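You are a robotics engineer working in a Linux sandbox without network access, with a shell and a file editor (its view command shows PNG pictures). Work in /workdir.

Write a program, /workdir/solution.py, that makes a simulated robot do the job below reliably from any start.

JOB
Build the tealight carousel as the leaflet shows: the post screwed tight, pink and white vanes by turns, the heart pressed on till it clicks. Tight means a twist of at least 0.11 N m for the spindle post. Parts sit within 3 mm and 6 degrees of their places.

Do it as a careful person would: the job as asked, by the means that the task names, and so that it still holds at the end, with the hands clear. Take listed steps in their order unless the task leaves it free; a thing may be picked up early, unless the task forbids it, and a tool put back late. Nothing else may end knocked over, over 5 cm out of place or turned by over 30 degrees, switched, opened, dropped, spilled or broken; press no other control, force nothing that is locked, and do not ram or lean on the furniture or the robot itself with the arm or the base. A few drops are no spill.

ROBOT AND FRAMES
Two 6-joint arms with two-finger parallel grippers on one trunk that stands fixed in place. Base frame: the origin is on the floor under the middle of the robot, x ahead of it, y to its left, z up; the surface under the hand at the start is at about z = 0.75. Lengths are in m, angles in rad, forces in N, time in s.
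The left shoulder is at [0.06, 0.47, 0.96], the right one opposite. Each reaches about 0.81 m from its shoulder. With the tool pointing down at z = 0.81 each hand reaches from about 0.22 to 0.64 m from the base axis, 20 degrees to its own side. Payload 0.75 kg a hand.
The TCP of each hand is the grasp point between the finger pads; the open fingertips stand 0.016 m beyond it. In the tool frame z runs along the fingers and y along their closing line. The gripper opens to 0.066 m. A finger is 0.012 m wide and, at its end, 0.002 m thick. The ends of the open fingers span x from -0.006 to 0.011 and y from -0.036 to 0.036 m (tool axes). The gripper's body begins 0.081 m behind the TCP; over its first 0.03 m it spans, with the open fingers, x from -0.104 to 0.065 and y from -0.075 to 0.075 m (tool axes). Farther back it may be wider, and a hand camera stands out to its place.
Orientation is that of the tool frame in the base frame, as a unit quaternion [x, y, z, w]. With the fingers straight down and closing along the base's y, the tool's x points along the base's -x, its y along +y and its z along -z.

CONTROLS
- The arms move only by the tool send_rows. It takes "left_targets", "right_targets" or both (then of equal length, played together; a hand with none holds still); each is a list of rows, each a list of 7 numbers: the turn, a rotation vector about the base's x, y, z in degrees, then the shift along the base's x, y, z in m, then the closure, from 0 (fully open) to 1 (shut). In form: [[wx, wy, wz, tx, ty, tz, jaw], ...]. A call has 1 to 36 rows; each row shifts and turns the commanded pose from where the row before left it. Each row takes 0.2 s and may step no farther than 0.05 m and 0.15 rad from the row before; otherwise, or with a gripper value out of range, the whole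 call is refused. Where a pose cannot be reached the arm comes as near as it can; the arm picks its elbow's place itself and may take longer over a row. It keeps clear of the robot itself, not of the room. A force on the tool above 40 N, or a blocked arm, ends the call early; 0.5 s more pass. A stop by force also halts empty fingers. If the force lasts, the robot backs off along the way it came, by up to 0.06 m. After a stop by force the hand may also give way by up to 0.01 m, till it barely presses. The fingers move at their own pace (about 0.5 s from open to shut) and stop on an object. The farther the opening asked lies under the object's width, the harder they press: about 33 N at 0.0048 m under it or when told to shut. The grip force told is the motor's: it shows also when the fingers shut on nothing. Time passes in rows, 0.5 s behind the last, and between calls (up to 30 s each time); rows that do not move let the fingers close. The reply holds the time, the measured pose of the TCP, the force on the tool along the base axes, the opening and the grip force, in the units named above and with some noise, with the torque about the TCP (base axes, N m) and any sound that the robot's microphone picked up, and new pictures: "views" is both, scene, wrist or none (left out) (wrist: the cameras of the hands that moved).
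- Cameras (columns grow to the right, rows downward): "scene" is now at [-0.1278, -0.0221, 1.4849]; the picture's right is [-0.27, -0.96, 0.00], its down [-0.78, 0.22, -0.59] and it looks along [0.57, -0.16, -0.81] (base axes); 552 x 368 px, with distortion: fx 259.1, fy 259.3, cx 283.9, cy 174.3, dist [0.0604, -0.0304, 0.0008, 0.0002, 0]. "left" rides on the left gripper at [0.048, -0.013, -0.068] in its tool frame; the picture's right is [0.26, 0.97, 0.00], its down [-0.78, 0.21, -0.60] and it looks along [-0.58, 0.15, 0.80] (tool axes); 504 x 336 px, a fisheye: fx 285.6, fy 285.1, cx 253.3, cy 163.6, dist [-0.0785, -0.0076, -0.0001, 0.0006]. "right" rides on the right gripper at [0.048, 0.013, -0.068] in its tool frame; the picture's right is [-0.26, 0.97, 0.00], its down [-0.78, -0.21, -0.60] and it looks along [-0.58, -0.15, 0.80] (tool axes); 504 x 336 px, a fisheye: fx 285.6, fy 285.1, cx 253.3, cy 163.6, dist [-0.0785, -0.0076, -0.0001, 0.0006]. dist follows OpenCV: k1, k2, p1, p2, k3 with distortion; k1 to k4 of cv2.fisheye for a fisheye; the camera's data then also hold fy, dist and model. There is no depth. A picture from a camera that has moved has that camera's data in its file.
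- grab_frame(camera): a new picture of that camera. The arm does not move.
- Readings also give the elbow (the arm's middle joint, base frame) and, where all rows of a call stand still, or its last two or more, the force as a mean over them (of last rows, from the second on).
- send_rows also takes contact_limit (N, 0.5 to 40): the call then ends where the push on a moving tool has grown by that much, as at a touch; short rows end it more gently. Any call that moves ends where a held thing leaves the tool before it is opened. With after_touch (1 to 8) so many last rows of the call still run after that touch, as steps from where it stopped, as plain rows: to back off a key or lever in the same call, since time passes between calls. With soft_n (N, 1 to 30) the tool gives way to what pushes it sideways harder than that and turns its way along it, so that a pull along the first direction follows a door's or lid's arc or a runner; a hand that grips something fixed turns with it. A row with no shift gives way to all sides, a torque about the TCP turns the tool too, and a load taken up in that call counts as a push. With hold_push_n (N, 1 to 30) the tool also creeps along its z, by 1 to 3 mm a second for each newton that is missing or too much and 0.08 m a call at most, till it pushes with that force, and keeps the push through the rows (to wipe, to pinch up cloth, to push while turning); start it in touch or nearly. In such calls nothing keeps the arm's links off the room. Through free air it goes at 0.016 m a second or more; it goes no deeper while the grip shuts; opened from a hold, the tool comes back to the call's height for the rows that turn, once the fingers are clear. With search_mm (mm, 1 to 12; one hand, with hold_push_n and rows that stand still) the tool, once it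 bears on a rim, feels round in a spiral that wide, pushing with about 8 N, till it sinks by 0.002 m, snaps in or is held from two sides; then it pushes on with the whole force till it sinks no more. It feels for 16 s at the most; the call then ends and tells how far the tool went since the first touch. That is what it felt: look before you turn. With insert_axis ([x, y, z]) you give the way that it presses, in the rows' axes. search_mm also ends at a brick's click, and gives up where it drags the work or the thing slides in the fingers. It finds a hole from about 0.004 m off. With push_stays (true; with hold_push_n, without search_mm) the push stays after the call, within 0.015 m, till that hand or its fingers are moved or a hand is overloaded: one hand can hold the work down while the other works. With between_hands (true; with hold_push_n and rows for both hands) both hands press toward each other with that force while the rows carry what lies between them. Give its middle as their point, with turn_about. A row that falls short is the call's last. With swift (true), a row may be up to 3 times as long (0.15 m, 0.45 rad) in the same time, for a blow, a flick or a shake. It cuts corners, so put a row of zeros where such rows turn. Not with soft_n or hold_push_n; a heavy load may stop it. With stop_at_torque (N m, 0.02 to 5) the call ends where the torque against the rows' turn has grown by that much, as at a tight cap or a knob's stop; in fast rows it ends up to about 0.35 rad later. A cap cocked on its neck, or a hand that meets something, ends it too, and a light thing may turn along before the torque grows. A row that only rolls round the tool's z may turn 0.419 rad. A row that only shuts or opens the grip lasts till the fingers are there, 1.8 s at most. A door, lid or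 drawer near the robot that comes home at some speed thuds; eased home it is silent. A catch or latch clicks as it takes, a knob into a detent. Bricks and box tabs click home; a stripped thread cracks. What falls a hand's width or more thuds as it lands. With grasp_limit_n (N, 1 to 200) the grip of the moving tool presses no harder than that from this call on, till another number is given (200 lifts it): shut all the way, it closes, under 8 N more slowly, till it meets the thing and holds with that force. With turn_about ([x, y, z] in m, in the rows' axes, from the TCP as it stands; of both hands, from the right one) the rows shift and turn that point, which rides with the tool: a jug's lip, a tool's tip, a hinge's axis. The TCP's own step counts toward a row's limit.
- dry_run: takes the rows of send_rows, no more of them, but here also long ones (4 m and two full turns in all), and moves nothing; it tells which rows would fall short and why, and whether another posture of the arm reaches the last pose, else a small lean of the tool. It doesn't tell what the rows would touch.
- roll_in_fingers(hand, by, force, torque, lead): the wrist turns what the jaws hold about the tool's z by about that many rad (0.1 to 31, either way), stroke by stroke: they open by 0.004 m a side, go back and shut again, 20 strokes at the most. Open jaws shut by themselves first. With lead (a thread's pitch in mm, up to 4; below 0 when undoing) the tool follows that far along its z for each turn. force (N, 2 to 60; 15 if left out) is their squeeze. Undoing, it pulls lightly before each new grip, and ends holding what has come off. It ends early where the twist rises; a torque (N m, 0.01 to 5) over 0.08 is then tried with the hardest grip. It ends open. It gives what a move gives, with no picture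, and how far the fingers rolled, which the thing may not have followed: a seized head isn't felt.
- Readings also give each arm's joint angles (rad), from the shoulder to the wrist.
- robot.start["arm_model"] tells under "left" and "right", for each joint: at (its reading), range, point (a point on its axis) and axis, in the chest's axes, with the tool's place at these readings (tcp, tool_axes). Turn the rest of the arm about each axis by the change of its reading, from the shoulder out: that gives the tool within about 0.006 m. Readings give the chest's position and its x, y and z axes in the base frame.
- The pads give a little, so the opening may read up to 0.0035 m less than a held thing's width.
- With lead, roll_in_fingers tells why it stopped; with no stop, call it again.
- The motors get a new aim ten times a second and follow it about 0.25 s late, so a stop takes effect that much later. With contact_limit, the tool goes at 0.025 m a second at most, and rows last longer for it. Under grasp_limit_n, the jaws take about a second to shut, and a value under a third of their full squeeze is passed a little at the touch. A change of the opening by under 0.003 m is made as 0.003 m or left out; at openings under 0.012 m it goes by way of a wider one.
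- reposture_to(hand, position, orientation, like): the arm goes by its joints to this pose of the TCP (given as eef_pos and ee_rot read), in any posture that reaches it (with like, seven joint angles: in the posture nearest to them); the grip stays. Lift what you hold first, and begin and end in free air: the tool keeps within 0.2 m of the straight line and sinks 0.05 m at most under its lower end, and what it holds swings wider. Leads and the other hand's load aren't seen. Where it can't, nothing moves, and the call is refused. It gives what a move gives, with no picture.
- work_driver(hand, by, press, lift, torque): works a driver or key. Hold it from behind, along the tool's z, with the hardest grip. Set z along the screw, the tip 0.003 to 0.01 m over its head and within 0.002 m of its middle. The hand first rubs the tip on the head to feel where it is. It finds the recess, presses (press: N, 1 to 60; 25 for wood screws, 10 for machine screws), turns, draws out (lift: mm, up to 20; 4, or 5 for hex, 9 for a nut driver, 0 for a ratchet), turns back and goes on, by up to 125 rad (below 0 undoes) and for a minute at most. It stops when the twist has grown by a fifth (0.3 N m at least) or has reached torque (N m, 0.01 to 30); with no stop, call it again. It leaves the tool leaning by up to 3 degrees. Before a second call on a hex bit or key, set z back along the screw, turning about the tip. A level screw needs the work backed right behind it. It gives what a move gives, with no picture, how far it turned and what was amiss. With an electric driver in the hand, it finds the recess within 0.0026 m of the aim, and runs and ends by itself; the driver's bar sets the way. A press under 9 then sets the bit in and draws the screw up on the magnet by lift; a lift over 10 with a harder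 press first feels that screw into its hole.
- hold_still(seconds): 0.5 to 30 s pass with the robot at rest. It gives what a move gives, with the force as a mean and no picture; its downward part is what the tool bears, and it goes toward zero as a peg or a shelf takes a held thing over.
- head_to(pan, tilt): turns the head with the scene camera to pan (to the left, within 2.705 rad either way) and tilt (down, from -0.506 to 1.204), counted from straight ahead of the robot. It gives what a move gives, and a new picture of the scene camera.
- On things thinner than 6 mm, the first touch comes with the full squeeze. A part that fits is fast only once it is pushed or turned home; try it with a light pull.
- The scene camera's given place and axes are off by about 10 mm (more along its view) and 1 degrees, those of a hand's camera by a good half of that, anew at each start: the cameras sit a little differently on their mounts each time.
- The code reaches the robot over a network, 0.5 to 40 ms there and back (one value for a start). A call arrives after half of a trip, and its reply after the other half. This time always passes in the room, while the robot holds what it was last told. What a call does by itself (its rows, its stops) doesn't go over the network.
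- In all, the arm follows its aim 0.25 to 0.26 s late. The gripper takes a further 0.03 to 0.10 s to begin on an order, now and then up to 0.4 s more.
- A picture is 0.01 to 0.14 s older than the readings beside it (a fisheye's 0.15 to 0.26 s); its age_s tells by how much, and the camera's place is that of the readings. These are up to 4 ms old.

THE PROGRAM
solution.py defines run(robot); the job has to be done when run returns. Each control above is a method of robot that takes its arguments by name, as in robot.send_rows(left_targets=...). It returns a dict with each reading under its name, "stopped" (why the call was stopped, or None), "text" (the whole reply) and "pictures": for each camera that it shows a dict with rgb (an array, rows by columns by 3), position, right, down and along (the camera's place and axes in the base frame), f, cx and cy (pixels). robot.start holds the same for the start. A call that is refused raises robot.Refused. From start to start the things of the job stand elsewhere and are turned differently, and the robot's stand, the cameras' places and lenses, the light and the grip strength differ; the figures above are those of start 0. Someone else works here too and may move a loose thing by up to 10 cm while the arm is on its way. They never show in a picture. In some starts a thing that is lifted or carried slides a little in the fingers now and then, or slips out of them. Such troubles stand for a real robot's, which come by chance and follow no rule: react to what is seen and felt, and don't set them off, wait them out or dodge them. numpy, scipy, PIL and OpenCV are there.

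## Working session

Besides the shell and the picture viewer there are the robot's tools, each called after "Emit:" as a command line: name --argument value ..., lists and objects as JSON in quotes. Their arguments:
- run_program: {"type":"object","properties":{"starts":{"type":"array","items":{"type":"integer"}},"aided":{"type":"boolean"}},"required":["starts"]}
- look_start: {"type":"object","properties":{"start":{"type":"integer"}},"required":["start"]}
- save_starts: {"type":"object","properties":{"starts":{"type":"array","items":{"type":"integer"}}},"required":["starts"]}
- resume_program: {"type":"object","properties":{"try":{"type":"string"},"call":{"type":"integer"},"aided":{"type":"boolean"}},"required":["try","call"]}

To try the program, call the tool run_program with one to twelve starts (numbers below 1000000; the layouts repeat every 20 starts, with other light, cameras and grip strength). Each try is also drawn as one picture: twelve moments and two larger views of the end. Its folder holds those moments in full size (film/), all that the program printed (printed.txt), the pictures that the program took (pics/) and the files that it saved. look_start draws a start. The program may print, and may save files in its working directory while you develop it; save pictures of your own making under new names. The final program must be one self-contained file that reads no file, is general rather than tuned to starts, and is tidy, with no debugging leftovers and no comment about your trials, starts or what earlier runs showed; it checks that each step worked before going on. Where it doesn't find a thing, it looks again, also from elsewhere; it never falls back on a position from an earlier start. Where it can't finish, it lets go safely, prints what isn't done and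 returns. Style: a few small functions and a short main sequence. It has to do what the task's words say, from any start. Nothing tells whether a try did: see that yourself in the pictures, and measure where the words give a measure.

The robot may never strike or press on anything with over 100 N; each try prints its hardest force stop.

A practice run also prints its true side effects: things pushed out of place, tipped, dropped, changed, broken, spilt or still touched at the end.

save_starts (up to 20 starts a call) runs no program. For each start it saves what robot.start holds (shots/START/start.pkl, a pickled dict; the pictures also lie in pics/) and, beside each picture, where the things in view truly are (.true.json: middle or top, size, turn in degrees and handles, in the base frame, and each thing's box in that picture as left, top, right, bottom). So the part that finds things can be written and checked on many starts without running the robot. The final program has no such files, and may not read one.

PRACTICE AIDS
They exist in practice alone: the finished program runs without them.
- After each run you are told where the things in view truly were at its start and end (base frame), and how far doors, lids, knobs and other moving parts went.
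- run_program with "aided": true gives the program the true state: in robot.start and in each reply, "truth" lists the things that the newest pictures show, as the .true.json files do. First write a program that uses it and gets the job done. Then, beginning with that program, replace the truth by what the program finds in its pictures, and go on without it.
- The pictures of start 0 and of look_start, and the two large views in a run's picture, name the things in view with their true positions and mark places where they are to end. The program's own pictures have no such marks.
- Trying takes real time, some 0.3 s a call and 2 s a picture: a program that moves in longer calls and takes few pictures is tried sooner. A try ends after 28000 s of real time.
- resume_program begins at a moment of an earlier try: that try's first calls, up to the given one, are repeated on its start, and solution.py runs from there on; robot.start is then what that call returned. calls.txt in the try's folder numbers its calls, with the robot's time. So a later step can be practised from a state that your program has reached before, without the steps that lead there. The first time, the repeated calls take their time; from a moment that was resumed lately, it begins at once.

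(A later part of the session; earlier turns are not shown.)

```bash
cd /workdir && cat src/h_skills.py; echo ------; cat dev/wrap.py dev/lib.py; echo ------; cat solution.py; echo -----; cat dev/t30.py dev/t31.py dev/replay.py
```

```text
# ---------------------------------------------------------------- handling a part

def sight(cell, views, part, doubt):
    """Corrects the part's pose by these pictures. Returns whether they show it there."""
    screens = [(BOARD, np.eye(4))] + [(p.shape, p.pose) for p in cell.parts if p is not part]
    found = fit(views, part.shape, part.pose, doubt, (12, 8, 5, 3, 2) if doubt[0, 0] > 2 * MM ** 2 else (5, 3, 2), screens)
    show(cell, views, part, found)  # dev
    seen = found.support > part.kind.sure - 0.25 and found.count > 20
    if seen:
        part.put(found.pose, part.on)
    return seen


def watch(cell, arm, spot, across, distances=(0.16, 0.19, 0.23), tilts=(10, 22, 34, 46)):
    """Takes this hand's camera to a place from which it sees the spot at a good angle to another line of sight."""
    tools = np.array([viewpoint(spot, aim(azimuth, tilt, roll), distance)
                      for azimuth in range(0, 360, 15) for tilt in tilts for roll in (-30, 0, 30) for distance in distances])
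    eyes = (tools @ arm.calibration.lens())[:, :3, 3]
    angles = arm.calibration.rough_joints(tools)
    costs = (0.3 * strain(angles) + 3 * (unit(eyes - spot) @ unit(across)) ** 2 + 15 * np.linalg.norm(eyes - spot, axis=1)
             + np.abs(angles - arm.q).max(1) / 150)
    screens = cell.bulk(cell.other(arm), cell.other(arm).pose)[:1] + [(p.shape, p.pose) for p in cell.parts if "vane" in p.kind.name and p.on and not p.held]
    around = spot + 6 * MM * np.array([[1, 0, 0.3], [-1, 0, 0.3], [0, 1, 0.3], [0, -1, 0.3]])
    for k in np.argsort(costs)[:np.isfinite(costs).sum()]:
        hidden = np.any([shape.hides(place(inverse(at), around), place(inverse(at), eyes[k]), 0) for shape, at in screens], 0)
        if hidden.sum() < 2 and cell.leeway(arm, tools[k], 0.016) > 0.015:
            return cell.travel(arm, tools[k])
    raise Trouble("the %s hand finds no place to look from" % arm.side)


def pick(cell, part, arm, grasp):
    """Looks at the part from close by, grasps it and lifts it."""
    cell.park(cell.other(arm))
    arm.grip(OPEN)
    watch(cell, arm, part.middle, (part.pose @ grasp.tool)[:3, :3] @ [-0.42, 0, 0.9], tilts=(-20, -5, 10, 25))
    views = cell.look(arm)
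    cell.travel(arm, part.pose @ grasp.tool @ shift(z=-0.05))
    views += cell.look(arm)
    if not sight(cell, views, part, spread(3, 6)):
        raise Trouble("the %s is no longer where it was" % part.kind.name)
    tool = part.pose @ grasp.tool
    arm.grip(opening(grasp))
    arm.line(tool @ shift(z=-0.012))
    arm.trim(tool @ shift(z=-0.012), TIP, (1.5, 3))
    arm.line(tool)
    arm.trim(tool, TIP, (1.2, 1.0), 3)
    arm.grip(0, part.kind.force)
    note("gripped", part.kind.name, arm.side, arm.gap, grasp.width, arm.reply[arm.side + "_gripper_force"], difference(arm.pose, tool) * 1000)  # dev
    if not -5 * MM < arm.gap - grasp.width < 2.5 * MM:
        raise Trouble("the fingers missed the %s" % part.kind.name)
    part.put(part.pose, arm)
    arm.line(shift(z=0.05) @ arm.pose, free=False)
    if not sight(cell, cell.look(arm), part, spread(2, 3)):
        raise Trouble("the %s is not in the hand" % part.kind.name)


def let_go(cell, part, grasp, on=None):
    arm = part.on
    part.put(part.pose, on)
    arm.grip(opening(grasp))
    arm.line(arm.pose @ shift(z=-0.04), free=False)


SLACK = {"plinth": spread((2, 2, 0.1), (0.05, 0.05, 2)), "post": spread((1.5, 1.5, 0.5), (0.3, 0.3, 0.1)), "hub": spread((1, 1, 0.5), (2, 2, 6))}


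def measure(cell, part, base):
    """Finds the held part and the one that is to take it, in the pictures of both hands."""
    views = cell.look(*cell.arms.values())
    if sight(cell, views, base, SLACK[base.kind.name]):
        screens = [(p.shape, p.pose) for p in cell.parts if p is not base]
        for view in views:
            view.pose = base.pose @ inverse(fit([view], base.shape, base.pose, spread(0.5, 0.1), (3, 2), screens).pose) @ view.pose
    if not sight(cell, views, part, spread(1.5, 3)):
        raise Trouble("the %s is not in the hand" % part.kind.name)


def align(cell, part, base, goal, within):
    """Brings the held part to a pose on the base."""
    arm = part.on
    for _ in range(5):
        measure(cell, part, base)
        miss = difference(base.pose @ goal, part.pose)
        note("  align", miss[:3] * 1000, np.degrees(miss[3:]))  # dev
        tool = base.pose @ goal @ inverse(part.at)
        if np.linalg.norm(miss[3:]) > np.radians(1.5):
            arm.line(tool)
        arm.trim(tool, part.at[:3, 3], (within, 1.0))
        if np.linalg.norm(miss[:2]) < 1.5 * MM and np.linalg.norm(miss[3:]) < np.radians(1.5):
            return


def hover(cell, part, base, goal, depth, within):
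    arm = part.on
    wanted = base.pose @ goal
    cell.travel(arm, shift(z=depth + 0.03) @ wanted @ inverse(part.at))
    arm.line(shift(z=depth + 0.007) @ wanted @ inverse(part.at))
    spot = wanted[:3, 3] + (depth - 0.013 * ("vane" in part.kind.name)) * UP
    watch(cell, cell.other(arm), spot, (arm.pose @ arm.calibration.lens())[:3, 3] - spot)
    align(cell, part, base, shift(z=depth + 0.003) @ goal, within)


def lay_down(cell, part, grasp, at):
    """Puts the held part on the board and finds out how it has come to rest."""
    arm = part.on
    cell.travel(arm, shift(z=0.04) @ at @ inverse(part.at))
    sight(cell, cell.look(arm), part, spread(1.5, 3))
    tool = at @ inverse(part.at)
    arm.line(shift(z=0.005) @ tool)
    arm.trim(shift(z=MM) @ tool, TIP, (4, 0.8), 4)
    let_go(cell, part, grasp)
    arm.grip(OPEN)
    views = cell.look(arm)
    watch(cell, arm, part.middle, views[0].pose[:3, 3] - part.middle, tilts=(-20, -5, 10, 25))
    views += cell.look(arm)
    options = [weigh(views, part.kind, part.pose)] + examine(views, part.kind, part.middle[:2])
    found = max(options, key=lambda option: option[0])[2]
    show(cell, views, part, found)  # dev
    part.put(found.pose)


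def fetch(cell, part, goals):
    for _ in range(6):
        carry = plan(cell, part, goals)
        note("plan", part.kind.name, carry.arm.side, carry.final, [g is carry.grasp for g in part.kind.grasps].index(True), part.pose[:3, 3] * 1000, carry.to[:3, 3] * 1000)  # dev
        pick(cell, part, carry.arm, carry.grasp)
        if carry.final:
            return carry
        lay_down(cell, part, carry.grasp, carry.to)
        checkpoint(cell, "laid")  # dev
------
exec(open('/workdir/dev/lib.py').read())
T0=time.time()
def log(*a): print(*a,file=open('log.txt','a'))
ROBOT=None
def note(*a):
    log('[%d %.0fs]'%(ROBOT.n,ROBOT.last['time']),*[np.round(x,2) if isinstance(x,np.ndarray) else (round(x,4) if isinstance(x,float) else x) for x in a])
NS=[0]
def show(cell,views,part,found):
    NS[0]+=1; os.makedirs('fits',exist_ok=True); d=difference(found.pose,part.pose)
    note('   fit %03d'%NS[0],part.kind.name,'sup %.2f n %d'%(found.support,found.count),d[:3]*1000,np.degrees(d[3:]).round(1),'sd',np.sqrt(np.diag(found.doubt))[:3]*1000)
    scr=[(BOARD,np.eye(4))]+[(p.shape,p.pose) for p in cell.parts if p is not part]
    if views: cv2.imwrite('fits/%03d.jpg'%NS[0],np.hstack([draw(v,[(part.shape,found.pose)],3,(480,400),scr) for v in views[:4]]))
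class Rec:
    """counts calls and keeps the replies"""
    def __init__(s,robot,n=0):
        global ROBOT; ROBOT=s
        s.r=robot; s.start=robot.start; s.Refused=robot.Refused; s.n=n; s.last=robot.start; s.truth={}
    def __getattr__(s,k):
        if k.startswith('__'): raise AttributeError(k)
        f=getattr(s.r,k)
        def g(*a,**kw):
            s.n+=1; r=f(*a,**kw)
            if 'time' in r: s.last=r
            if r.get('stopped'): note('STOPPED',r['stopped'])
            for key in r:
                if 'sound' in key and r[key]: note('SOUND',key,r[key])
            return r
        return g
def checkpoint(cell,name=''):
    A={h:({k:v for k,v in a.__dict__.items() if k not in('robot','calibration','reply')},a.calibration.__dict__) for h,a in cell.arms.items()}
    P=[(p.kind.name,p.at,p.on and (p.on.side if p.held else cell.parts.index(p.on))) for p in cell.parts]
    pickle.dump((ROBOT.n,cell.board,A,P),open('ck_%d.pkl'%ROBOT.n,'wb')); note('CHECKPOINT',name)
def restore(robot,path):
    n,board,A,P=pickle.load(open(path,'rb')); cell=Cell.__new__(Cell); cell.robot=Rec(robot,n) if robot else None; cell.board=board; cell.arms={}
    for h,(a,c) in A.items():
        arm=cell.arms[h]=Arm.__new__(Arm); arm.__dict__.update(a); arm.robot=cell.robot; arm.reply=robot and robot.start
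        arm.calibration=Calibration.__new__(Calibration); arm.calibration.__dict__.update(c)
    cell.parts=[]
    if len(P[0])==4: P=[('plinth',np.eye(4),None)]+[(k,at,0 if done else h) for k,at,h,done in P]
    cell.parts=[Part(KINDS[k],at) for k,at,h in P]; cell.plinth=cell.parts[0]
    for p,(k,at,h) in zip(cell.parts,P): p.on=cell.parts[h] if isinstance(h,int) else cell.arms.get(h)
    return cell
def truth(cell,name,reply=None):
    """true poses (board frame needs plinth centre) of things of that name in the last reply"""
    return [(t['centre'],t['yaw'],t['tilt']) for t in (reply or ROBOT.last).get('truth',[]) if name in t['name']]
def named(cell,name): return [p for p in cell.parts if p.kind.name==name]
def said(arm): return [l for l in arm.reply['text'].split('\n') if not l.startswith(('left_','right_','left joints','right joints','chest','head','time'))]
import glob,pickle,time,json,os
for _f in sorted(glob.glob('/workdir/src/*.py')): exec(compile(open(_f).read(),_f,'exec'))
exec(open('/workdir/dev/plot.py').read())
np.set_printoptions(precision=3, suppress=True, linewidth=200)
def draw(view, items, scale=3, crop=None, screens=(), centre=None, flip=True, gamma=1.0):
    im = cv2.resize((255*(view.rgb/255)**gamma).astype(np.uint8)[..., ::-1], None, fx=scale, fy=scale, interpolation=cv2.INTER_CUBIC)
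    allp=[]
    for k,(shape, at) in enumerate(items):
        seen = shape.outline((inverse(at) @ view.pose)[:3, 3]); P=place(at, shape.points[seen]); allp.append(view.project(P))
        px = view.project(P[view.shows(P,screens)]) if len(P) else []
        for p in (np.array(px) + 0.5) * scale - 0.5:
            cv2.circle(im, tuple(int(x) for x in (p * 16).round()), 14, [(0,255,0),(0,0,255),(255,0,0),(0,255,255)][k%4 if len(items)<5 else 0], -1, cv2.LINE_AA, 4)
    if crop:
        c=(allp[0].min(0)+allp[0].max(0))/2*scale if centre is None else view.project(np.array(centre))*scale
        im=cv2.getRectSubPix(im,crop,(float(c[0]),float(c[1])))
    return np.ascontiguousarray(im[::-1,::-1]) if flip and view.fisheye else im
def cam(p): return pose(p['position'],Rotation.from_matrix(np.c_[p['right'],p['down'],p['along']]).as_matrix())
def rd(r,h): return pose(r[h+'_eef_pos'],Rotation.from_quat(r[h+'_ee_rot']).as_matrix())
------
exec(open('/workdir/dev/wrap.py').read())
def run(robot):
    cell=restore(robot,'/workdir/runs/020_start3/ck_503.pkl')
    post,hub=named(cell,'post')[0],named(cell,'hub')[0]; arm=cell.arms['left']; post.put(post.pose)
    arm.grip(.04); arm.line(arm.pose@shift(z=-.05)); views=cell.look(*cell.arms.values())
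    sight(cell,views,cell.plinth,SLACK['plinth']); sight(cell,views,post,SLACK['post']); post.put(post.pose,cell.plinth)
    c=plan(cell,hub,[post.pose@shift(z=.0965)@y for y in about(0,10)])
    pick(cell,hub,c.arm,c.grasp); goal=inverse(post.pose)@c.to; hover(cell,hub,post,goal,.0405,.8); arm=c.arm
    arm.send([arm.command]*3,hold_push_n=3,search_mm=3,insert_axis=[0,0,-1]); note('after',(inverse(post.pose)@hub.pose)[:3,3]*1000,said(arm))
    let_go(cell,hub,c.grasp,post); hub.at=shift(z=.0965)@turn('z',heading(hub.at[:3,0])); views=cell.look(*cell.arms.values()); sight(cell,views,hub,spread(2,4)); note('hub',hub.at[:3,3]*1000,hub.at[:3,2],truth(cell,'hub')); checkpoint(cell,'hub on')
    vane=named(cell,'pink vane')[0]
    c=fetch(cell,vane,[hub.pose@s for s in SOCKETS]); arm=c.arm; goal=inverse(hub.pose)@c.to; checkpoint(cell,'vane held')
    hover(cell,vane,hub,goal,.013,.6); checkpoint(cell,'hover')
    rel=lambda: difference(inverse(hub.pose@goal)@vane.pose,np.eye(4))*[1000,1000,1000,57.3,57.3,57.3]
    note('before',rel(),truth(cell,'hub'))
    arm.send([arm.command]*3,hold_push_n=3,search_mm=3,insert_axis=[0,0,-1]); note('after',rel(),said(arm),arm.reply[arm.side+'_ft_force'])
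    measure(cell,vane,hub); note('seen',rel(),truth(cell,'hub'),truth(cell,'plinth'))
-----
exec(open('/workdir/dev/t27.py').read().split("def do(")[0])
def desc(p): u=p.pose[2]; return '%s(%d@%d,%d)'%(p.kind.name[0],np.degrees(np.arctan2(u[1],u[2])),*p.middle[:2]*1000)
def do(cell,p,goals,fitting=True):
    s=''
    for k in range(5):
        try: c=plan(cell,p,goals,fitting)
        except Trouble: s+='FAIL'+desc(p); break
        s+=c.arm.side[0].upper()+('' if c.final else '>'); st=max(strain(c.arm.calibration.rough_joints(np.array([p.pose@c.roll@c.grasp.tool,c.to@c.grasp.tool])))); s+='r'*int(c.roll[1,1]<.99)+'t'*int(c.gap<c.grasp.width+.008 and c.gap<OPEN); p.put(c.to)
        if 'vane' in p.kind.name and not (c.final and fitting): p.put(max([c.to@rolled(-r) for r in p.kind.rolls],key=lambda a:max(a[2,:3]@r[2,:3] for r in p.kind.rests)))
        if st>2: s+='!'
        if c.final: break
    return s
GOALS={'hub':[shift(z=.119)@y for y in about(0,10)],'heart':[shift(z=.15)@y for y in about(90,180)]}
GOALS['pink vane']=GOALS['white vane']=[g@SOCKETS[0] for g in GOALS['hub']]
def make_room(cell,out):
    g=Part(KINDS['plinth']._replace(shape=CAROUSEL),np.eye(4))
    for p in list(cell.parts):
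        if p.kind.name in GOALS and p.kind.name!='hub':
            keep=cell.parts; cell.parts=[q for q in keep if q.kind.name not in('post','hub')]+[g]
            try: plan(cell,p,GOALS[p.kind.name]); blocked=False
            except Trouble: blocked=True
            cell.parts=keep
            if blocked: d=desc(p); out.append(d+do(cell,p,[a for a in resting_places(cell,p) if abs(place(a,p.shape.middle)[1])>.19],False))
for n in map(int,sys.argv[1:]):
    cell=fake(n); t0=time.time(); out=[]; K=lambda k:[p for p in cell.parts if p.kind.name==k]
    cell.parts=[Part(KINDS['plinth'],np.eye(4))]+cell.parts
    for p,r in zip(K('tealight'),RINGS): p.put(r)
    make_room(cell,out); out.append('|'); K('post')[0].put(shift(z=.0215)); make_room(cell,out); out.append('|')
    hub=K('hub')[0]; out.append('hub '+do(cell,hub,GOALS['hub']))
    g=Part(KINDS['plinth']._replace(shape=CAROUSEL),np.eye(4)); cell.parts.append(g)
    for name in ('pink vane','white vane'):
        for p in K(name): out.append(name[0]+do(cell,p,GOALS[name])); cell.parts.remove(p)
    out.append('heart '+do(cell,K('heart')[0],GOALS['heart']))
    print(n,' '.join(out),'%.0fs'%(time.time()-t0),flush=True)
exec(open('/workdir/dev/t27.py').read().split("def do(")[0])
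for n,x,y in [(17,124,28),(16,113,35),(19,-80,334)]:
    cell=fake(n); K=lambda k:[p for p in cell.parts if p.kind.name==k]
    cell.parts=[Part(KINDS['plinth'],np.eye(4))]+cell.parts
    for p,r in zip(K('tealight'),RINGS): p.put(r)
    p=min(cell.parts,key=lambda p:np.linalg.norm(p.middle[:2]*1000-[x,y])); R=[]
    for arm in cell.arms.values():
        for gi,g in enumerate(p.kind.grasps):
            T=p.pose@g.tool; s=strain(arm.calibration.rough_joints(T))
            if np.isfinite(s):
                c=[[cell.room_for(*l,.02,[p])*1000 for l in arm.limbs(T@shift(z=-b),g.width+.007)] for b in (0,.012,.03,.05)]
                R.append((np.min(c),arm.side[0],gi,round(float(s),1),np.round(c).astype(int).T.tolist()))
    print(n,p.kind.name,x,y,'yaw %d'%heading(p.pose[:3,0]),len(R)); 
    for r in sorted(R,reverse=True)[:5]: print('    ',r[1:])

    print(cell.board if hasattr(cell,'board') else '',[a.shoulder for a in cell.arms.values()])
    if n==19:
        P=np.array(resting_places(cell,p)); N=18*4; rest=(np.arange(len(P))%N)//18
        for roll in p.kind.rolls:
          for r in range(4): print(roll,r,[gi for gi,g in enumerate(p.kind.grasps) if gi%2==0 and np.isfinite(hold_costs(P[rest==r]@rolled(roll),cell.arms['left'],g,g.width+.007,np.full((rest==r).sum(),.002))).any()])
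exec(open('/workdir/dev/lib.py').read())
class FakeRobot: pass
def survey_path(n): return f'/workdir/runs/{"013" if n<10 else "014"}_start{n+20}/survey.pkl'
def truth_of(n):
    T={}
    for f in sorted(glob.glob(f'/workdir/shots/{n}/pics/*.true.json')):
        for t in json.load(open(f))['things']: T[(t['name'],tuple(t['centre']))]=t
    c=np.r_[[t['centre'] for t in T.values() if t['name']=='carousel plinth'][0][:2],.759]
    return [dict(t,at=np.array(t['centre'])-c) for t in T.values() if not t['name'].startswith('carousel')],c
def replay(path,verbose=False):
    OUT,MOV,C=pickle.load(open(path,'rb'))[:3]
    cell=Cell.__new__(Cell); cell.parts=[]; rb=FakeRobot(); cell.robot=rb
    cell.board=pose(SHOULDERS['left'])@inverse(C['left'][1]); cell.arms={}
    for h in SHOULDERS:
        o=next(o for o in OUT if o['side']==h); rb.start=dict(o['reply'],pictures={h:o['picture']}); cell.arms[h]=Arm(rb,h,cell.board)
    V=[]
    for o in OUT:
        for a in cell.arms.values():
            q=a.q; a.read(o['reply']); a.calibration.forget(np.linalg.norm(a.q-q))
        arm=cell.arms[o['side']]; v=cell.register(arm,o['picture']); x=arm.calibration.state; V.append(v); v.side=arm.side
        if verbose: print(arm.side[0],round(v.found.support,2),v.found.count,(difference(v.found.pose,np.eye(4))*1000).round(1),x[6:18].round(2),(x[24:]*1000).round(1))
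    return cell,V,OUT,MOV
def views_of(n):
    return [View(p,at,[(hand_shape(round(g/MM*2)/2),T) for g,T in hands]) for p,at,hands in pickle.load(open(f'/workdir/d4/views{n}.pkl','rb'))]
```

View /workdir/start0/pics/000_scene.png

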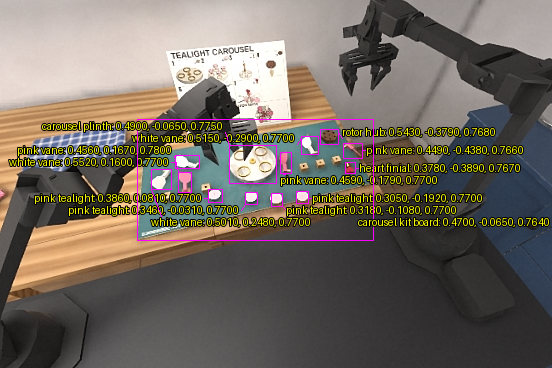

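```bash
cd /workdir && ls runs/024_start3 && cut -c1-200 runs/024_start3/log.txt | grep -v swing | head -120; cat dev/t27.py | head -30
```

```text
calls.txt
ck_528.pkl
ck_554.pkl
ck_566.pkl
ck_584.pkl
film
film.png
fits
log.txt
pics
printed.txt
solution.py
[506 1244s]    fit 001 plinth sup 0.77 n 530 [-1.42  0.84  0.02] [ 0.   0.  -1.4] sd [0.12 0.13 0.08]
[506 1244s]    fit 002 post sup 0.59 n 507 [ 0.28  1.57 -0.21] [-0.6  0.1  0. ] sd [0.14 0.23 0.12]
[512 1261s]    fit 003 hub sup 0.91 n 584 [ 0.04 -0.26 -0.39] [ 0.4 -0.   0.3] sd [0.09 0.1  0.07]
[514 1264s]       trim [-0.54 -0.86 -1.91] [ 5.1  2.8 -1. ] [0.24 0.72 0.33 0.19 0.15 0.21]
[515 1266s]       trim [ 0.22 -1.36 -0.21] [ 6.4  2.3 -2.2] [0.24 0.72 0.33 0.19 0.15 0.21]
[516 1267s]       trim [ 0.33 -0.67  0.48] [ 2.8  1.4 -1.9] [0.24 0.72 0.33 0.19 0.15 0.22]
[517 1269s] gripped hub right 0.0559 0.0572 23.3 [-0.42  0.55 -0.27  0.88  1.03  1.08]
[519 1272s]    fit 004 hub sup 0.97 n 275 [-0.48  0.16  0.32] [ 0.1 -0.2 -0.2] sd [0.11 0.26 0.14]
[523 1285s]    fit 005 post sup 0.63 n 256 [-1.1   0.42  0.2 ] [-0.1  0.2  0. ] sd [0.3  0.44 0.17]
[523 1285s]    fit 006 hub sup 0.88 n 510 [-0.71 -0.29 -0.05] [-0.   0.4  0. ] sd [0.12 0.12 0.06]
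[523 1285s]   align [-1.18  0.29 -5.72] [-0.09 -0.01 -0.02]
[523 1285s]       trim [-1.18  0.29 -5.72] [ 0.   0.1 -1.2] [0.24 0.72 0.33 0.19 0.15 0.22]
[524 1287s]       trim [-0.25  0.68  0.58] [-0.1  1.1 -0.8] [0.24 0.72 0.33 0.19 0.15 0.22]
[525 1297s] STOPPED stopped in row 3 (right hand): it sank and bears again, or is held from two sides; the commanded pose is now the measured one
[525 1297s] after [-1.61  0.22 98.04] ['the right tool went since the first touch: [-0.0006, 0.0006, -0.0382]', 'stopped in row 3 (right hand): it sank and bears again, or is held from two sides; the 
[528 1301s]    fit 007 hub sup 0.88 n 539 [0.6  0.55 1.4 ] [-1.5  0.8  0.4] sd [0.11 0.11 0.08]
[528 1301s] hub [-0.82  0.16 97.89] [-0.03 -0.    1.  ] [([0.538, -0.014, 0.887], 15.0, 1)]
[528 1301s] CHECKPOINT hub on
[528 1301s] plan pink vane right False 34 [   2.2  -110.27    8.24] [-175.54 -321.22   12.84]
[534 1322s]    fit 008 pink vane sup 0.85 n 357 [ 0.21 -0.03 -0.55] [-0.5 -1.   0. ] sd [0.11 0.13 0.17]
[536 1326s]       trim [-1.34  2.3  -1.44] [-5.3 -5.5  1. ] [0.24 0.73 0.33 0.19 0.15 0.23]
[537 1327s]       trim [-2.38  0.33 -1.89] [-7.1 -5.   2.2] [0.24 0.72 0.32 0.19 0.15 0.23]
[538 1329s]       trim [-0.93 -0.78 -1.57] [-1.1 -2.1  1.8] [0.24 0.72 0.32 0.19 0.15 0.23]
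[539 1331s]       trim [-0.46  0.45  1.77] [ 4.4  2.7 -0.3] [0.24 0.72 0.32 0.19 0.15 0.23]
[540 1332s]       trim [-0.55 -0.32  0.5 ] [-1.2 -2.   0.1] [0.24 0.72 0.32 0.19 0.15 0.22]
[541 1333s] gripped pink vane right 0.012 0.0126 23.0 [ 0.11  1.   -0.38  1.71 -1.79 -6.29]
[543 1336s]    fit 009 pink vane sup 0.94 n 117 [-0.48  1.22  0.94] [ 1.2  0.9 -0. ] sd [0.27 0.15 0.64]
[545 1343s]    fit 010 pink vane sup 0.85 n 119 [-0.19 -0.13  0.18] [0.  0.1 0.3] sd [0.15 0.44 0.52]
[546 1345s]       trim [ 0.52 -0.34 -4.27] [-2.2 -0.1 -0.7] [0.24 0.72 0.33 0.19 0.15 0.22]
[547 1347s]       trim [0.04 0.45 0.33] [-2.1  0.6  0.6] [0.24 0.72 0.33 0.19 0.15 0.22]
[554 1362s]    fit 011 pink vane sup 0.87 n 347 [ 0.39  1.7  -0.58] [-1.6  0.1 -0.3] sd [0.09 0.12 0.16]
[554 1362s] CHECKPOINT laid
[554 1362s] plan pink vane right True 12 [-175.19 -319.98   12.87] [ 18.58   6.26 137.23]
[560 1377s]    fit 012 pink vane sup 0.84 n 341 [ 0.52 -0.09  0.5 ] [ 0.9  0.4 -0.1] sd [0.12 0.11 0.14]
[562 1381s]       trim [0.52 0.8  0.18] [-0.8 -1.8 -2.4] [0.24 0.71 0.33 0.19 0.15 0.22]
[563 1382s]       trim [ 0.1   0.42 -0.13] [ 0.  -0.8  0.3] [0.24 0.71 0.33 0.19 0.15 0.22]
[564 1383s] gripped pink vane right 0.009 0.0096 22.9 [ 0.3  -0.32  0.41  0.01 -4.49 -2.35]
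[566 1386s]    fit 013 pink vane sup 0.86 n 53 [-1.1  -0.46  0.35] [-0.1  0.4  1.1] sd [0.95 0.58 0.61]
[566 1386s] CHECKPOINT vane held
[570 1398s]    fit 014 hub sup 0.88 n 408 [-0.34  0.08  0.11] [ 0.2 -0.1 -0.1] sd [0.12 0.09 0.09]
[570 1398s]    fit 015 pink vane sup 0.89 n 174 [ 0.87 -0.   -0.61] [ 0.6  0.9 -2. ] sd [0.17 0.11 0.16]
[570 1398s]   align [-1.78 -0.39 -5.17] [-0.37 -1.02  1.93]
[571 1400s]       trim [-0.22  1.5   3.18] [-3.7 -4.2 -2. ] [0.24 0.72 0.34 0.19 0.15 0.23]
[572 1401s]       trim [-1.11  0.17 -2.53] [1.  2.1 0.7] [0.24 0.72 0.32 0.19 0.15 0.22]
[573 1402s]       trim [-1.2   0.08 -1.83] [-3.8 -5.7 -1.3] [0.24 0.72 0.33 0.19 0.14 0.21]
[574 1404s]       trim [ 0.23 -0.46 -0.46] [0.5 1.7 0.8] [0.24 0.72 0.33 0.19 0.14 0.21]
[575 1404s]    fit 016 hub sup 0.88 n 399 [-0.12 -0.19  0.03] [ 1.   0.5 -1.9] sd [0.12 0.09 0.09]
[575 1404s]    fit 017 pink vane sup 0.79 n 193 [ 0.42 -0.02 -0.05] [-0.1  0.2 -0.3] sd [0.18 0.12 0.18]
[575 1404s]   align [ 0.04 -1.85 -0.57] [ 0.99  0.39 -1.23]
[576 1406s]       trim [ 1.21 -0.55  1.55] [-4.9 -7.3 -3.1] [0.24 0.72 0.32 0.17 0.14 0.22]
[577 1408s]       trim [ 0.7  -1.21  0.78] [-0.9 -1.5 -1.4] [0.24 0.71 0.31 0.15 0.14 0.2 ]
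[578 1409s]       trim [ 0.51 -0.06  1.16] [-0.6 -1.2 -2.2] [0.24 0.71 0.31 0.14 0.15 0.2 ]
[579 1410s]       trim [ 0.21 -0.4  -0.72] [ 4.   6.  -0.6] [0.24 0.71 0.31 0.14 0.15 0.19]
[580 1411s]    fit 018 hub sup 0.86 n 407 [0.08 0.32 0.08] [-0.3  0.3 -0.4] sd [0.12 0.09 0.09]
[580 1411s]    fit 019 pink vane sup 0.85 n 193 [-0.23 -0.01 -0.  ] [-1.7  0.2 -1. ] sd [0.18 0.12 0.18]
[580 1411s]   align [ 0.63  0.   -0.77] [ 1.17 -0.43  0.17]
[580 1411s]       trim [ 0.63  0.   -0.77] [ 4.8  6.3 -0.3] [0.24 0.71 0.31 0.14 0.15 0.19]
[581 1413s]       trim [ 0.51 -0.11 -1.06] [-1.2 -1.5  0.1] [0.24 0.71 0.31 0.15 0.14 0.2 ]
[582 1414s]       trim [ 0.2  -0.45 -1.46] [-1.7 -1.2 -0.5] [0.24 0.71 0.31 0.15 0.14 0.2 ]
[583 1415s]       trim [-0.2  -0.43 -1.65] [-5.6 -5.7 -1.3] [0.24 0.71 0.31 0.15 0.14 0.21]
[584 1416s]       trim [-0.18 -0.51 -0.95] [2.  3.8 0.5] [0.24 0.71 0.3  0.15 0.14 0.21]
[584 1416s] CHECKPOINT hover
[584 1416s] before [ 0.27  0.48 16.95 -0.91  0.38 -0.1 ] [([0.538, -0.014, 0.887], 13.0, 1)]
[585 1423s] STOPPED stopped in row 3 (right hand): it sank and bears again, or is held from two sides; the commanded pose is now the measured one
[585 1423s] after [ 1.85  0.53 -0.28 -0.57 -1.14 -0.18] ['the right tool went since the first touch: [0.0001, 0.0, -0.0131]', 'stopped in row 3 (right hand): it sank and bears again, or is held from t
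[586 1424s]    fit 020 hub sup 0.90 n 400 [ 0.23 -0.17 -0.09] [-0.8  0.3  1.7] sd [0.12 0.09 0.08]
[586 1424s]    fit 021 pink vane sup 0.83 n 158 [-0.49  0.17  0.52] [1.1 3.7 1. ] sd [0.22 0.23 0.22]
[586 1424s] seen [ 0.87  0.23  0.63  2.09  1.82 -0.86] [([0.538, -0.014, 0.887], 14.0, 2)] [([0.538, -0.014, 0.775], -91.0, 0)]
exec(open('/workdir/dev/replay.py').read())
import sys
def fake(n):
    fn=f'/workdir/d4/cell{n}.pkl'
    if not os.path.exists(fn):
        cell=replay(survey_path(n))[0]; pickle.dump({h:(a.calibration.state,a.calibration.root,a.calibration.mount,a.reply) for h,a in cell.arms.items()},open(fn,'wb'))
    D=pickle.load(open(fn,'rb')); cell=Cell.__new__(Cell); cell.arms={}
    for h in SHOULDERS:
        a=Arm.__new__(Arm); a.side=h; a.read(D[h][3]); a.calibration=Calibration(h,np.eye(4),D[h][2]); a.calibration.state,a.calibration.root=D[h][:2]; a.shoulder=a.calibration.root[:3,3]; cell.arms[h]=a
    cell.parts=[Part(KINDS[k],a) for k,a in pickle.load(open(f'/workdir/d4/parts{n}.pkl','rb'))]
    return cell
def do(cell,p,goals):
    s=''
    for k in range(5):
        try: c=plan(cell,p,goals)
        except Trouble: p.done=True; u=p.pose[2]; p.put(goals[0]); return s+'FAIL(%d)'%np.degrees(np.arctan2(u[1],u[2]))
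        s+=c.arm.side[0].upper()+('' if c.final else '>'); st=max(strain(c.arm.calibration.rough_joints(np.array([p.pose@c.grasp.tool,c.to@c.grasp.tool])))); p.put(c.to)
        if st>2: s+='!'
        if c.final: p.done=True; return s
if __name__=='__main__':
  for n in map(int,sys.argv[1:]):
    cell=fake(n); t0=time.time(); out=[]; K=lambda k:[p for p in cell.parts if p.kind.name==k]
    free=list(RINGS)
    for p in K('tealight'):
        out.append(do(cell,p,[r@y for r in free for y in about(0,20)])); free=[r for r in free if np.linalg.norm(r[:3,3]-p.pose[:3,3])>.01]
    out.append('post '+do(cell,K('post')[0],[shift(z=.0203)@y for y in about(0,15)]))
    hub=K('hub')[0]; out.append('hub '+do(cell,hub,[shift(z=.1157)@y for y in about(0,10)]))
    free=list(range(6))
    for name in ('pink vane','white vane'):
        for p in K(name):
```

```bash
cd /workdir && for r in 017_start3 019_start3 020_start3; do echo "== $r"; cat runs/$r/solution.py; done; grep -v "trim\|swing" runs/019_start3/log.txt | cut -c1-220 | sed -n '1,14p;60,75p'; echo; grep -v "trim\|swing" runs/020_start3/log.txt | cut -c1-220 | head -40
```

```text
== 017_start3
exec(open('/workdir/dev/wrap.py').read())
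def run(robot):
    cell=restore(robot,'/workdir/runs/016_start3/ck_153.pkl')
    views=cell.look(*cell.arms.values())
    for p in cell.parts:
        if p.done: sight(cell,views,p,2,2); note('tealight',p.pose[:3,3]*1000)
    part=[p for p in cell.parts if p.kind.name=='post'][0]
    c=plan(cell,part,[shift(z=.0203)@y for y in about(0,15)]); note('plan',c.arm.side,c.final,part.pose[:3,3]*1000,c.arm.calibration.joints(c.to@c.grasp.tool))
    pick(cell,part,c.arm,c.grasp); checkpoint(cell,'post held'); seat(cell,part,c.to,None,0.012,0.5); checkpoint(cell,'post on')
    views=cell.look(*cell.arms.values()); sight(cell,views,part,2,2); note(part.pose[:3,3]*1000,truth(cell,'post'))
    let_go(cell,part,c.grasp)
    views=cell.look(*cell.arms.values()); sight(cell,views,part,2,2); note(part.pose[:3,3]*1000,truth(cell,'post'))
== 019_start3
exec(open('/workdir/dev/wrap.py').read())
def run(robot):
    cell=restore(robot,'/workdir/runs/018_start3/ck_228.pkl')
    part=[p for p in cell.parts if p.kind.name=='post'][0]; arm=part.holder; helper=cell.other(arm)
    def status(s):
        views=cell.look(helper); sight(cell,views,part,2,2); note(s,part.pose[:3,3]*1000,truth(cell,'post'),truth(cell,'plinth'),arm.reply['left_ft_force'],arm.reply['left_wrist_torque'],arm.reply['left_gripper_force'])
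    tilt=45; towards=heading(-arm.shoulder)
    def tool(az): return pose(part.pose[:3,3]+[0,0,.082])@aim(az,tilt)@pose(-TIP)
    ok=[a for a in range(-90,91,5) if strain(arm.calibration.joints(tool(towards+a)))<3]; note(ok[0],ok[-1])
    def sweep(a,b,free): arm.swing([arm.calibration.joints(tool(x)) for x in np.linspace(a,b,int(abs(a-b)/6)+2)[1:]],free)
    lo,hi=towards+ok[0],towards+ok[-1]
    for k in range(30):
        part.put(part.pose); arm.grip(.036)
        if k==0: arm.line(tool(lo))
        sweep(lo,hi,True); arm.trim(tool(hi),TIP,(1.0,2),2); arm.grip(0,6)
        sweep(hi,lo,False)
        if k%2 or k>20: status('turned %d'%k); checkpoint(cell)
== 020_start3
exec(open('/workdir/dev/wrap.py').read())
def run(robot):
    cell=restore(robot,'/workdir/runs/019_start3/ck_456.pkl')
    part=[p for p in cell.parts if p.kind.name=='post'][0]; arm=part.holder or cell.arms['left']; helper=cell.other(arm)
    def status(s):
        views=cell.look(helper); note(s,truth(cell,'post'),truth(cell,'plinth'),arm.reply['left_ft_force'],arm.reply['left_wrist_torque'],arm.reply['left_gripper_force'])
    tilt=45; towards=heading(-arm.shoulder)
    def tool(az): return pose(part.pose[:3,3]+[0,0,.082])@aim(az,tilt)@pose(-TIP)
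    def sweep(a,b,free): arm.swing([arm.calibration.joints(tool(x)) for x in np.linspace(a,b,int(abs(a-b)/5)+2)[1:]],free)
    lo,hi=towards-10,towards+10; at=towards-45
    for force in (9,12,16,22,200):
        arm.grip(.036); sweep(at,hi,True); arm.trim(tool(hi),TIP,(.7,2),3); arm.grip(0,force); status('shut %d'%force)
        sweep(hi,towards,False); status(' turned'); sweep(towards,lo,False); at=lo; status(' turned'); checkpoint(cell)
    log(cell.robot.last['text'])
[228 479s] -45 45
[242 523s]    fit 001 post sup 0.71 n 256 [ 0.08 -0.01 -0.63] [ 0.4 -0.1  0.1] sd [0.22 0.57 0.18]
[242 523s] turned 1 [-2.07  0.98 27.12] [([0.538, -0.013, 0.855], -10.0, 0)] [([0.538, -0.013, 0.775], -91.0, 0)] [-9.4, 6.2, -3.2] [-0.11, -0.13, 0.07] 5.8
[242 523s] CHECKPOINT 
[257 568s]    fit 002 post sup 0.72 n 258 [ 0.06 -0.2  -0.48] [ 0.3 -0.1  0.1] sd [0.22 0.58 0.2 ]
[257 568s] turned 3 [-2.    0.78 26.64] [([0.538, -0.013, 0.854], 171.0, 0)] [([0.538, -0.014, 0.775], -91.0, 0)] [-10.0, 6.6, -2.7] [-0.04, -0.07, 0.05] 5.7
[257 568s] CHECKPOINT 
[274 615s]    fit 003 post sup 0.68 n 262 [ 0.18 -0.33 -0.84] [-0.3  0.2  0.1] sd [0.23 0.59 0.18]
[274 615s] turned 5 [-1.82  0.45 25.81] [([0.538, -0.014, 0.853], -8.0, 0)] [([0.538, -0.014, 0.775], -91.0, 0)] [4.4, -4.1, -0.8] [0.14, 0.19, -0.01] 5.9
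[274 615s] CHECKPOINT 
[288 660s]    fit 004 post sup 0.71 n 261 [ 0.01 -0.16 -0.57] [-0.2  0.1  0.1] sd [0.22 0.57 0.18]
[288 660s] turned 7 [-1.81  0.3  25.24] [([0.538, -0.014, 0.853], 171.0, 0)] [([0.538, -0.014, 0.775], -91.0, 0)] [2.5, -2.2, -0.1] [0.15, 0.09, 0.02] 5.9
[288 660s] CHECKPOINT 
[304 706s]    fit 005 post sup 0.71 n 262 [ 0.   -0.03 -0.59] [ 0.1 -0.1  0.1] sd [0.22 0.58 0.18]

[462 1175s] shut 9 [([0.538, -0.014, 0.849], -95.0, 0)] [([0.538, -0.014, 0.775], -91.0, 0)] [4.2, -4.6, 0.2] [0.14, 0.19, 0.02] 8.8
[464 1178s]  turned [([0.538, -0.014, 0.849], -97.0, 0)] [([0.538, -0.014, 0.775], -91.0, 0)] [1.9, -0.6, -0.1] [-0.18, -0.07, 0.03] 8.4
[466 1182s]  turned [([0.538, -0.014, 0.849], -97.0, 0)] [([0.538, -0.014, 0.775], -91.0, 0)] [2.8, -1.5, 0.5] [0.03, 0.23, -0.05] 8.2
[466 1182s] CHECKPOINT 
[470 1188s] shut 12 [([0.538, -0.014, 0.849], -97.0, 0)] [([0.538, -0.014, 0.775], -91.0, 0)] [1.6, -0.4, 0.3] [-0.07, 0.17, -0.04] 11.0
[472 1192s]  turned [([0.538, -0.014, 0.849], -97.0, 0)] [([0.538, -0.014, 0.775], -91.0, 0)] [2.0, -2.1, -0.6] [-0.17, -0.09, 0.0] 11.6
[474 1195s]  turned [([0.538, -0.014, 0.849], -100.0, 0)] [([0.538, -0.014, 0.775], -91.0, 0)] [-2.9, 1.8, -2.0] [-0.11, -0.13, 0.04] 11.5
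[474 1195s] CHECKPOINT 
[481 1205s] shut 16 [([0.538, -0.014, 0.849], -100.0, 0)] [([0.538, -0.014, 0.775], -91.0, 0)] [0.3, -0.7, 0.6] [-0.03, -0.14, 0.06] 15.0
[483 1208s]  turned [([0.538, -0.014, 0.849], -101.0, 0)] [([0.538, -0.014, 0.775], -91.0, 0)] [0.3, -0.9, 0.4] [-0.17, -0.09, 0.14] 15.1
[485 1211s]  turned [([0.538, -0.014, 0.849], -106.0, 0)] [([0.538, -0.014, 0.775], -91.0, 0)] [1.4, -0.6, 0.0] [-0.08, 0.11, -0.04] 15.4
[485 1211s] CHECKPOINT 
[490 1219s] shut 22 [([0.538, -0.014, 0.849], -106.0, 0)] [([0.538, -0.014, 0.775], -91.0, 0)] [-2.1, 1.6, 0.2] [0.16, -0.23, 0.09] 23.1
[492 1222s]  turned [([0.538, -0.014, 0.849], -112.0, 0)] [([0.538, -0.014, 0.776], -91.0, 0)] [-1.0, 1.2, -0.7] [-0.2, -0.09, -0.06] 23.0
[494 1225s]  turned [([0.538, -0.014, 0.849], -112.0, 0)] [([0.538, -0.014, 0.775], -91.0, 0)] [-5.9, 3.8, -0.4] [-0.23, -0.04, 0.02] 22.9
[494 1225s] CHECKPOINT 
[499 1233s] shut 200 [([0.538, -0.014, 0.849], -112.0, 0)] [([0.538, -0.014, 0.775], -91.0, 0)] [-1.1, 1.4, 0.0] [-0.03, -0.21, 0.07] 22.9
[501 1236s]  turned [([0.538, -0.014, 0.849], -112.0, 0)] [([0.538, -0.014, 0.775], -91.0, 0)] [1.7, -1.2, -2.3] [-0.21, -0.11, -0.03] 23.0
[503 1239s]  turned [([0.538, -0.014, 0.849], -112.0, 0)] [([0.538, -0.014, 0.775], -91.0, 0)] [-3.4, 2.2, -1.3] [-0.14, -0.14, 0.12] 23.0
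[503 1239s] CHECKPOINT 
time: 1239.3
left_eef_pos: [0.5373, -0.0024, 0.8759]
left_ee_rot: [0.426, 0.819, -0.172, 0.343]
left_ft_force: [-3.4, 2.2, -1.3]
left_mean force: [-3.49, 2.65, -2.32]
left_wrist_torque: [-0.14, -0.14, 0.12]
left_finger_gap: 0.0239
left_gripper_force: 23.0
left_joint angles: [0.737, 0.787, 0.0, 1.169, 0.358, 0.435, -0.492]
left_elbow: [0.249, 0.2989, 1.1299]
right_eef_pos: [0.5186, -0.106, 0.8382]
right_ee_rot: [-0.482, 0.797, 0.296, 0.211]
right_ft_force: [-0.4, 0.0, 0.4]
right_mean force: [-0.08, 0.07, -0.41]
right_wrist_torque: [-0.02, -0.04, 0.01]
right_finger_gap: 0.0485
right_gripper_force: 0.1
right_joint angles: [0.473, 0.742, 0.0, 1.374, 0.913, 0.817, -1.196]
right_elbow: [0.2802, -0.3579, 1.1409]
right joints allow a turn about the tool's z of: [4.189, -1.745]
```

```bash
cd /workdir && cat runs/016_start3/solution.py; cut -c1-170 runs/016_start3/log.txt | sed -n '8,42p'
```

```text
exec(open('/workdir/dev/wrap.py').read())
def run(robot):
    cell=Cell(Rec(robot)); cell.parts=find_parts(cell.survey(),[]); note('found',len(cell.parts)); checkpoint(cell,'survey')
    free=list(RINGS)
    for part in [p for p in cell.parts if p.kind.name=='tealight']:
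        c=plan(cell,part,[r@y for r in free for y in about(0,20)]); note('plan',c.arm.side,c.final,part.pose[:3,3]*1000,c.to[:3,3]*1000)
        pick(cell,part,c.arm,c.grasp); seat(cell,part,c.to,None,0.0064,0.5); let_go(cell,part,c.grasp); part.done=True
        free=[r for r in free if np.linalg.norm(r[:3,3]-part.pose[:3,3])>.01]; checkpoint(cell,'tealight')
[54 131s]   align [ 0.54 -0.4  -3.38] [-0.28 -0.69 -0.17]
[61 142s]   down [-1.46 -1.62 -4.29] [ 0.1 -0.8  4.3]
[62 143s]   down [-1.26 -1.75 -2.68] [4.4 2.5 3.8]
[63 145s]   down [-1.41 -2.1  -2.21] [2.3 1.4 4. ]
[65 149s] CHECKPOINT tealight
[65 149s] plan left True [-194.86  -77.8    -2.09] [-38.18  38.18  16.  ]
[72 171s]    fit 004 tealight sup 1.00 n 100 [-0.48  0.03 -0.13] [-0.1 -0.6  0.1] sd [0.17 0.16 0.13]
[78 179s] gripped tealight left 0.0366 0.038 10.7 [ 0.87  1.92 -0.89  5.99  1.34 -5.04]
[80 182s]    fit 005 tealight sup 0.70 n 42 [-0.5   0.05  0.01] [-0.8  0.4 -0.3] sd [0.17 0.95 0.62]
[84 192s]    fit 006 tealight sup 0.88 n 68 [ 0.11 -0.19 -0.22] [-1.3  0.1 -0.1] sd [0.23 0.19 0.12]
[84 192s]   align [-1.14  0.58 -1.91] [1.04 0.39 0.14]
[91 202s]   down [-0.95  1.46 -3.16] [ 4.8 -5.5  3.2]
[92 204s]   down [-0.88  1.44 -3.07] [-1.9  1.3  3.4]
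[93 205s]   down [-0.8   1.08 -1.97] [ 3.8 -4.4  2.8]
[95 209s] CHECKPOINT tealight
[95 209s] plan right True [-138.25   73.64   -0.22] [-38.18 -38.18  16.  ]
[101 224s]    fit 007 tealight sup 1.00 n 100 [-0.4  -0.48  0.08] [-0.5  1.1  0.5] sd [0.15 0.19 0.14]
[106 232s] gripped tealight right 0.0366 0.038 11.6 [-0.74 -0.08 -0.15  0.29  1.28 -2.23]
[108 235s]    fit 008 tealight sup 0.73 n 41 [-0.17  0.18  0.01] [-0.4 -0.5 -0. ] sd [0.56 0.69 0.54]
[112 244s]    fit 009 tealight sup 0.87 n 66 [-0.95 -0.5   0.73] [ 0.2  0.6 -0. ] sd [0.23 0.18 0.14]
[112 244s]   align [-1.26  1.1  -3.18] [-0.12 -0.23  0.11]
[115 248s]    fit 010 tealight sup 0.89 n 66 [-0.09 -0.1   0.04] [-0.2  0.  -0. ] sd [0.22 0.18 0.14]
[115 248s]   align [0.37 0.18 0.65] [ 0.09 -0.12  0.26]
[116 250s]   down [-0.82 -0.99 -3.66] [-3.1 -2.4  5.2]
[117 252s]   down [-0.8  -0.81 -2.96] [-4.7 -5.8  5. ]
[118 253s]   down [-1.04 -0.95 -2.53] [1.7 1.5 5.9]
[120 256s] CHECKPOINT tealight
[120 256s] plan left True [-189.4  -136.64   -0.09] [38.18 38.18 16.  ]
[126 273s]    fit 011 tealight sup 0.92 n 100 [-0.53  0.19  0.03] [-0.3 -0.3  0.2] sd [0.27 0.23 0.21]
[133 283s] gripped tealight left 0.0368 0.038 10.9 [-0.13 -0.75  0.81 -2.42  1.35 -3.74]
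[135 286s]    fit 012 tealight sup 0.78 n 39 [-0.04 -0.99 -0.27] [-0.7 -0.5 -0. ] sd [0.55 1.1  0.47]
[139 296s]    fit 013 tealight sup 0.99 n 65 [-0.27  0.2   0.03] [-0.7 -0.3  0.1] sd [0.24 0.16 0.09]
[139 296s]   align [-2.17 -0.24 -0.67] [ 0.91  0.62 -0.13]
[142 300s]    fit 014 tealight sup 0.98 n 63 [ 0.42 -0.29 -0.23] [-0.2 -0.1  0. ] sd [0.23 0.18 0.09]
[142 300s]   align [-0.12  0.59  0.72] [ 0.85  0.33 -0.29]
```

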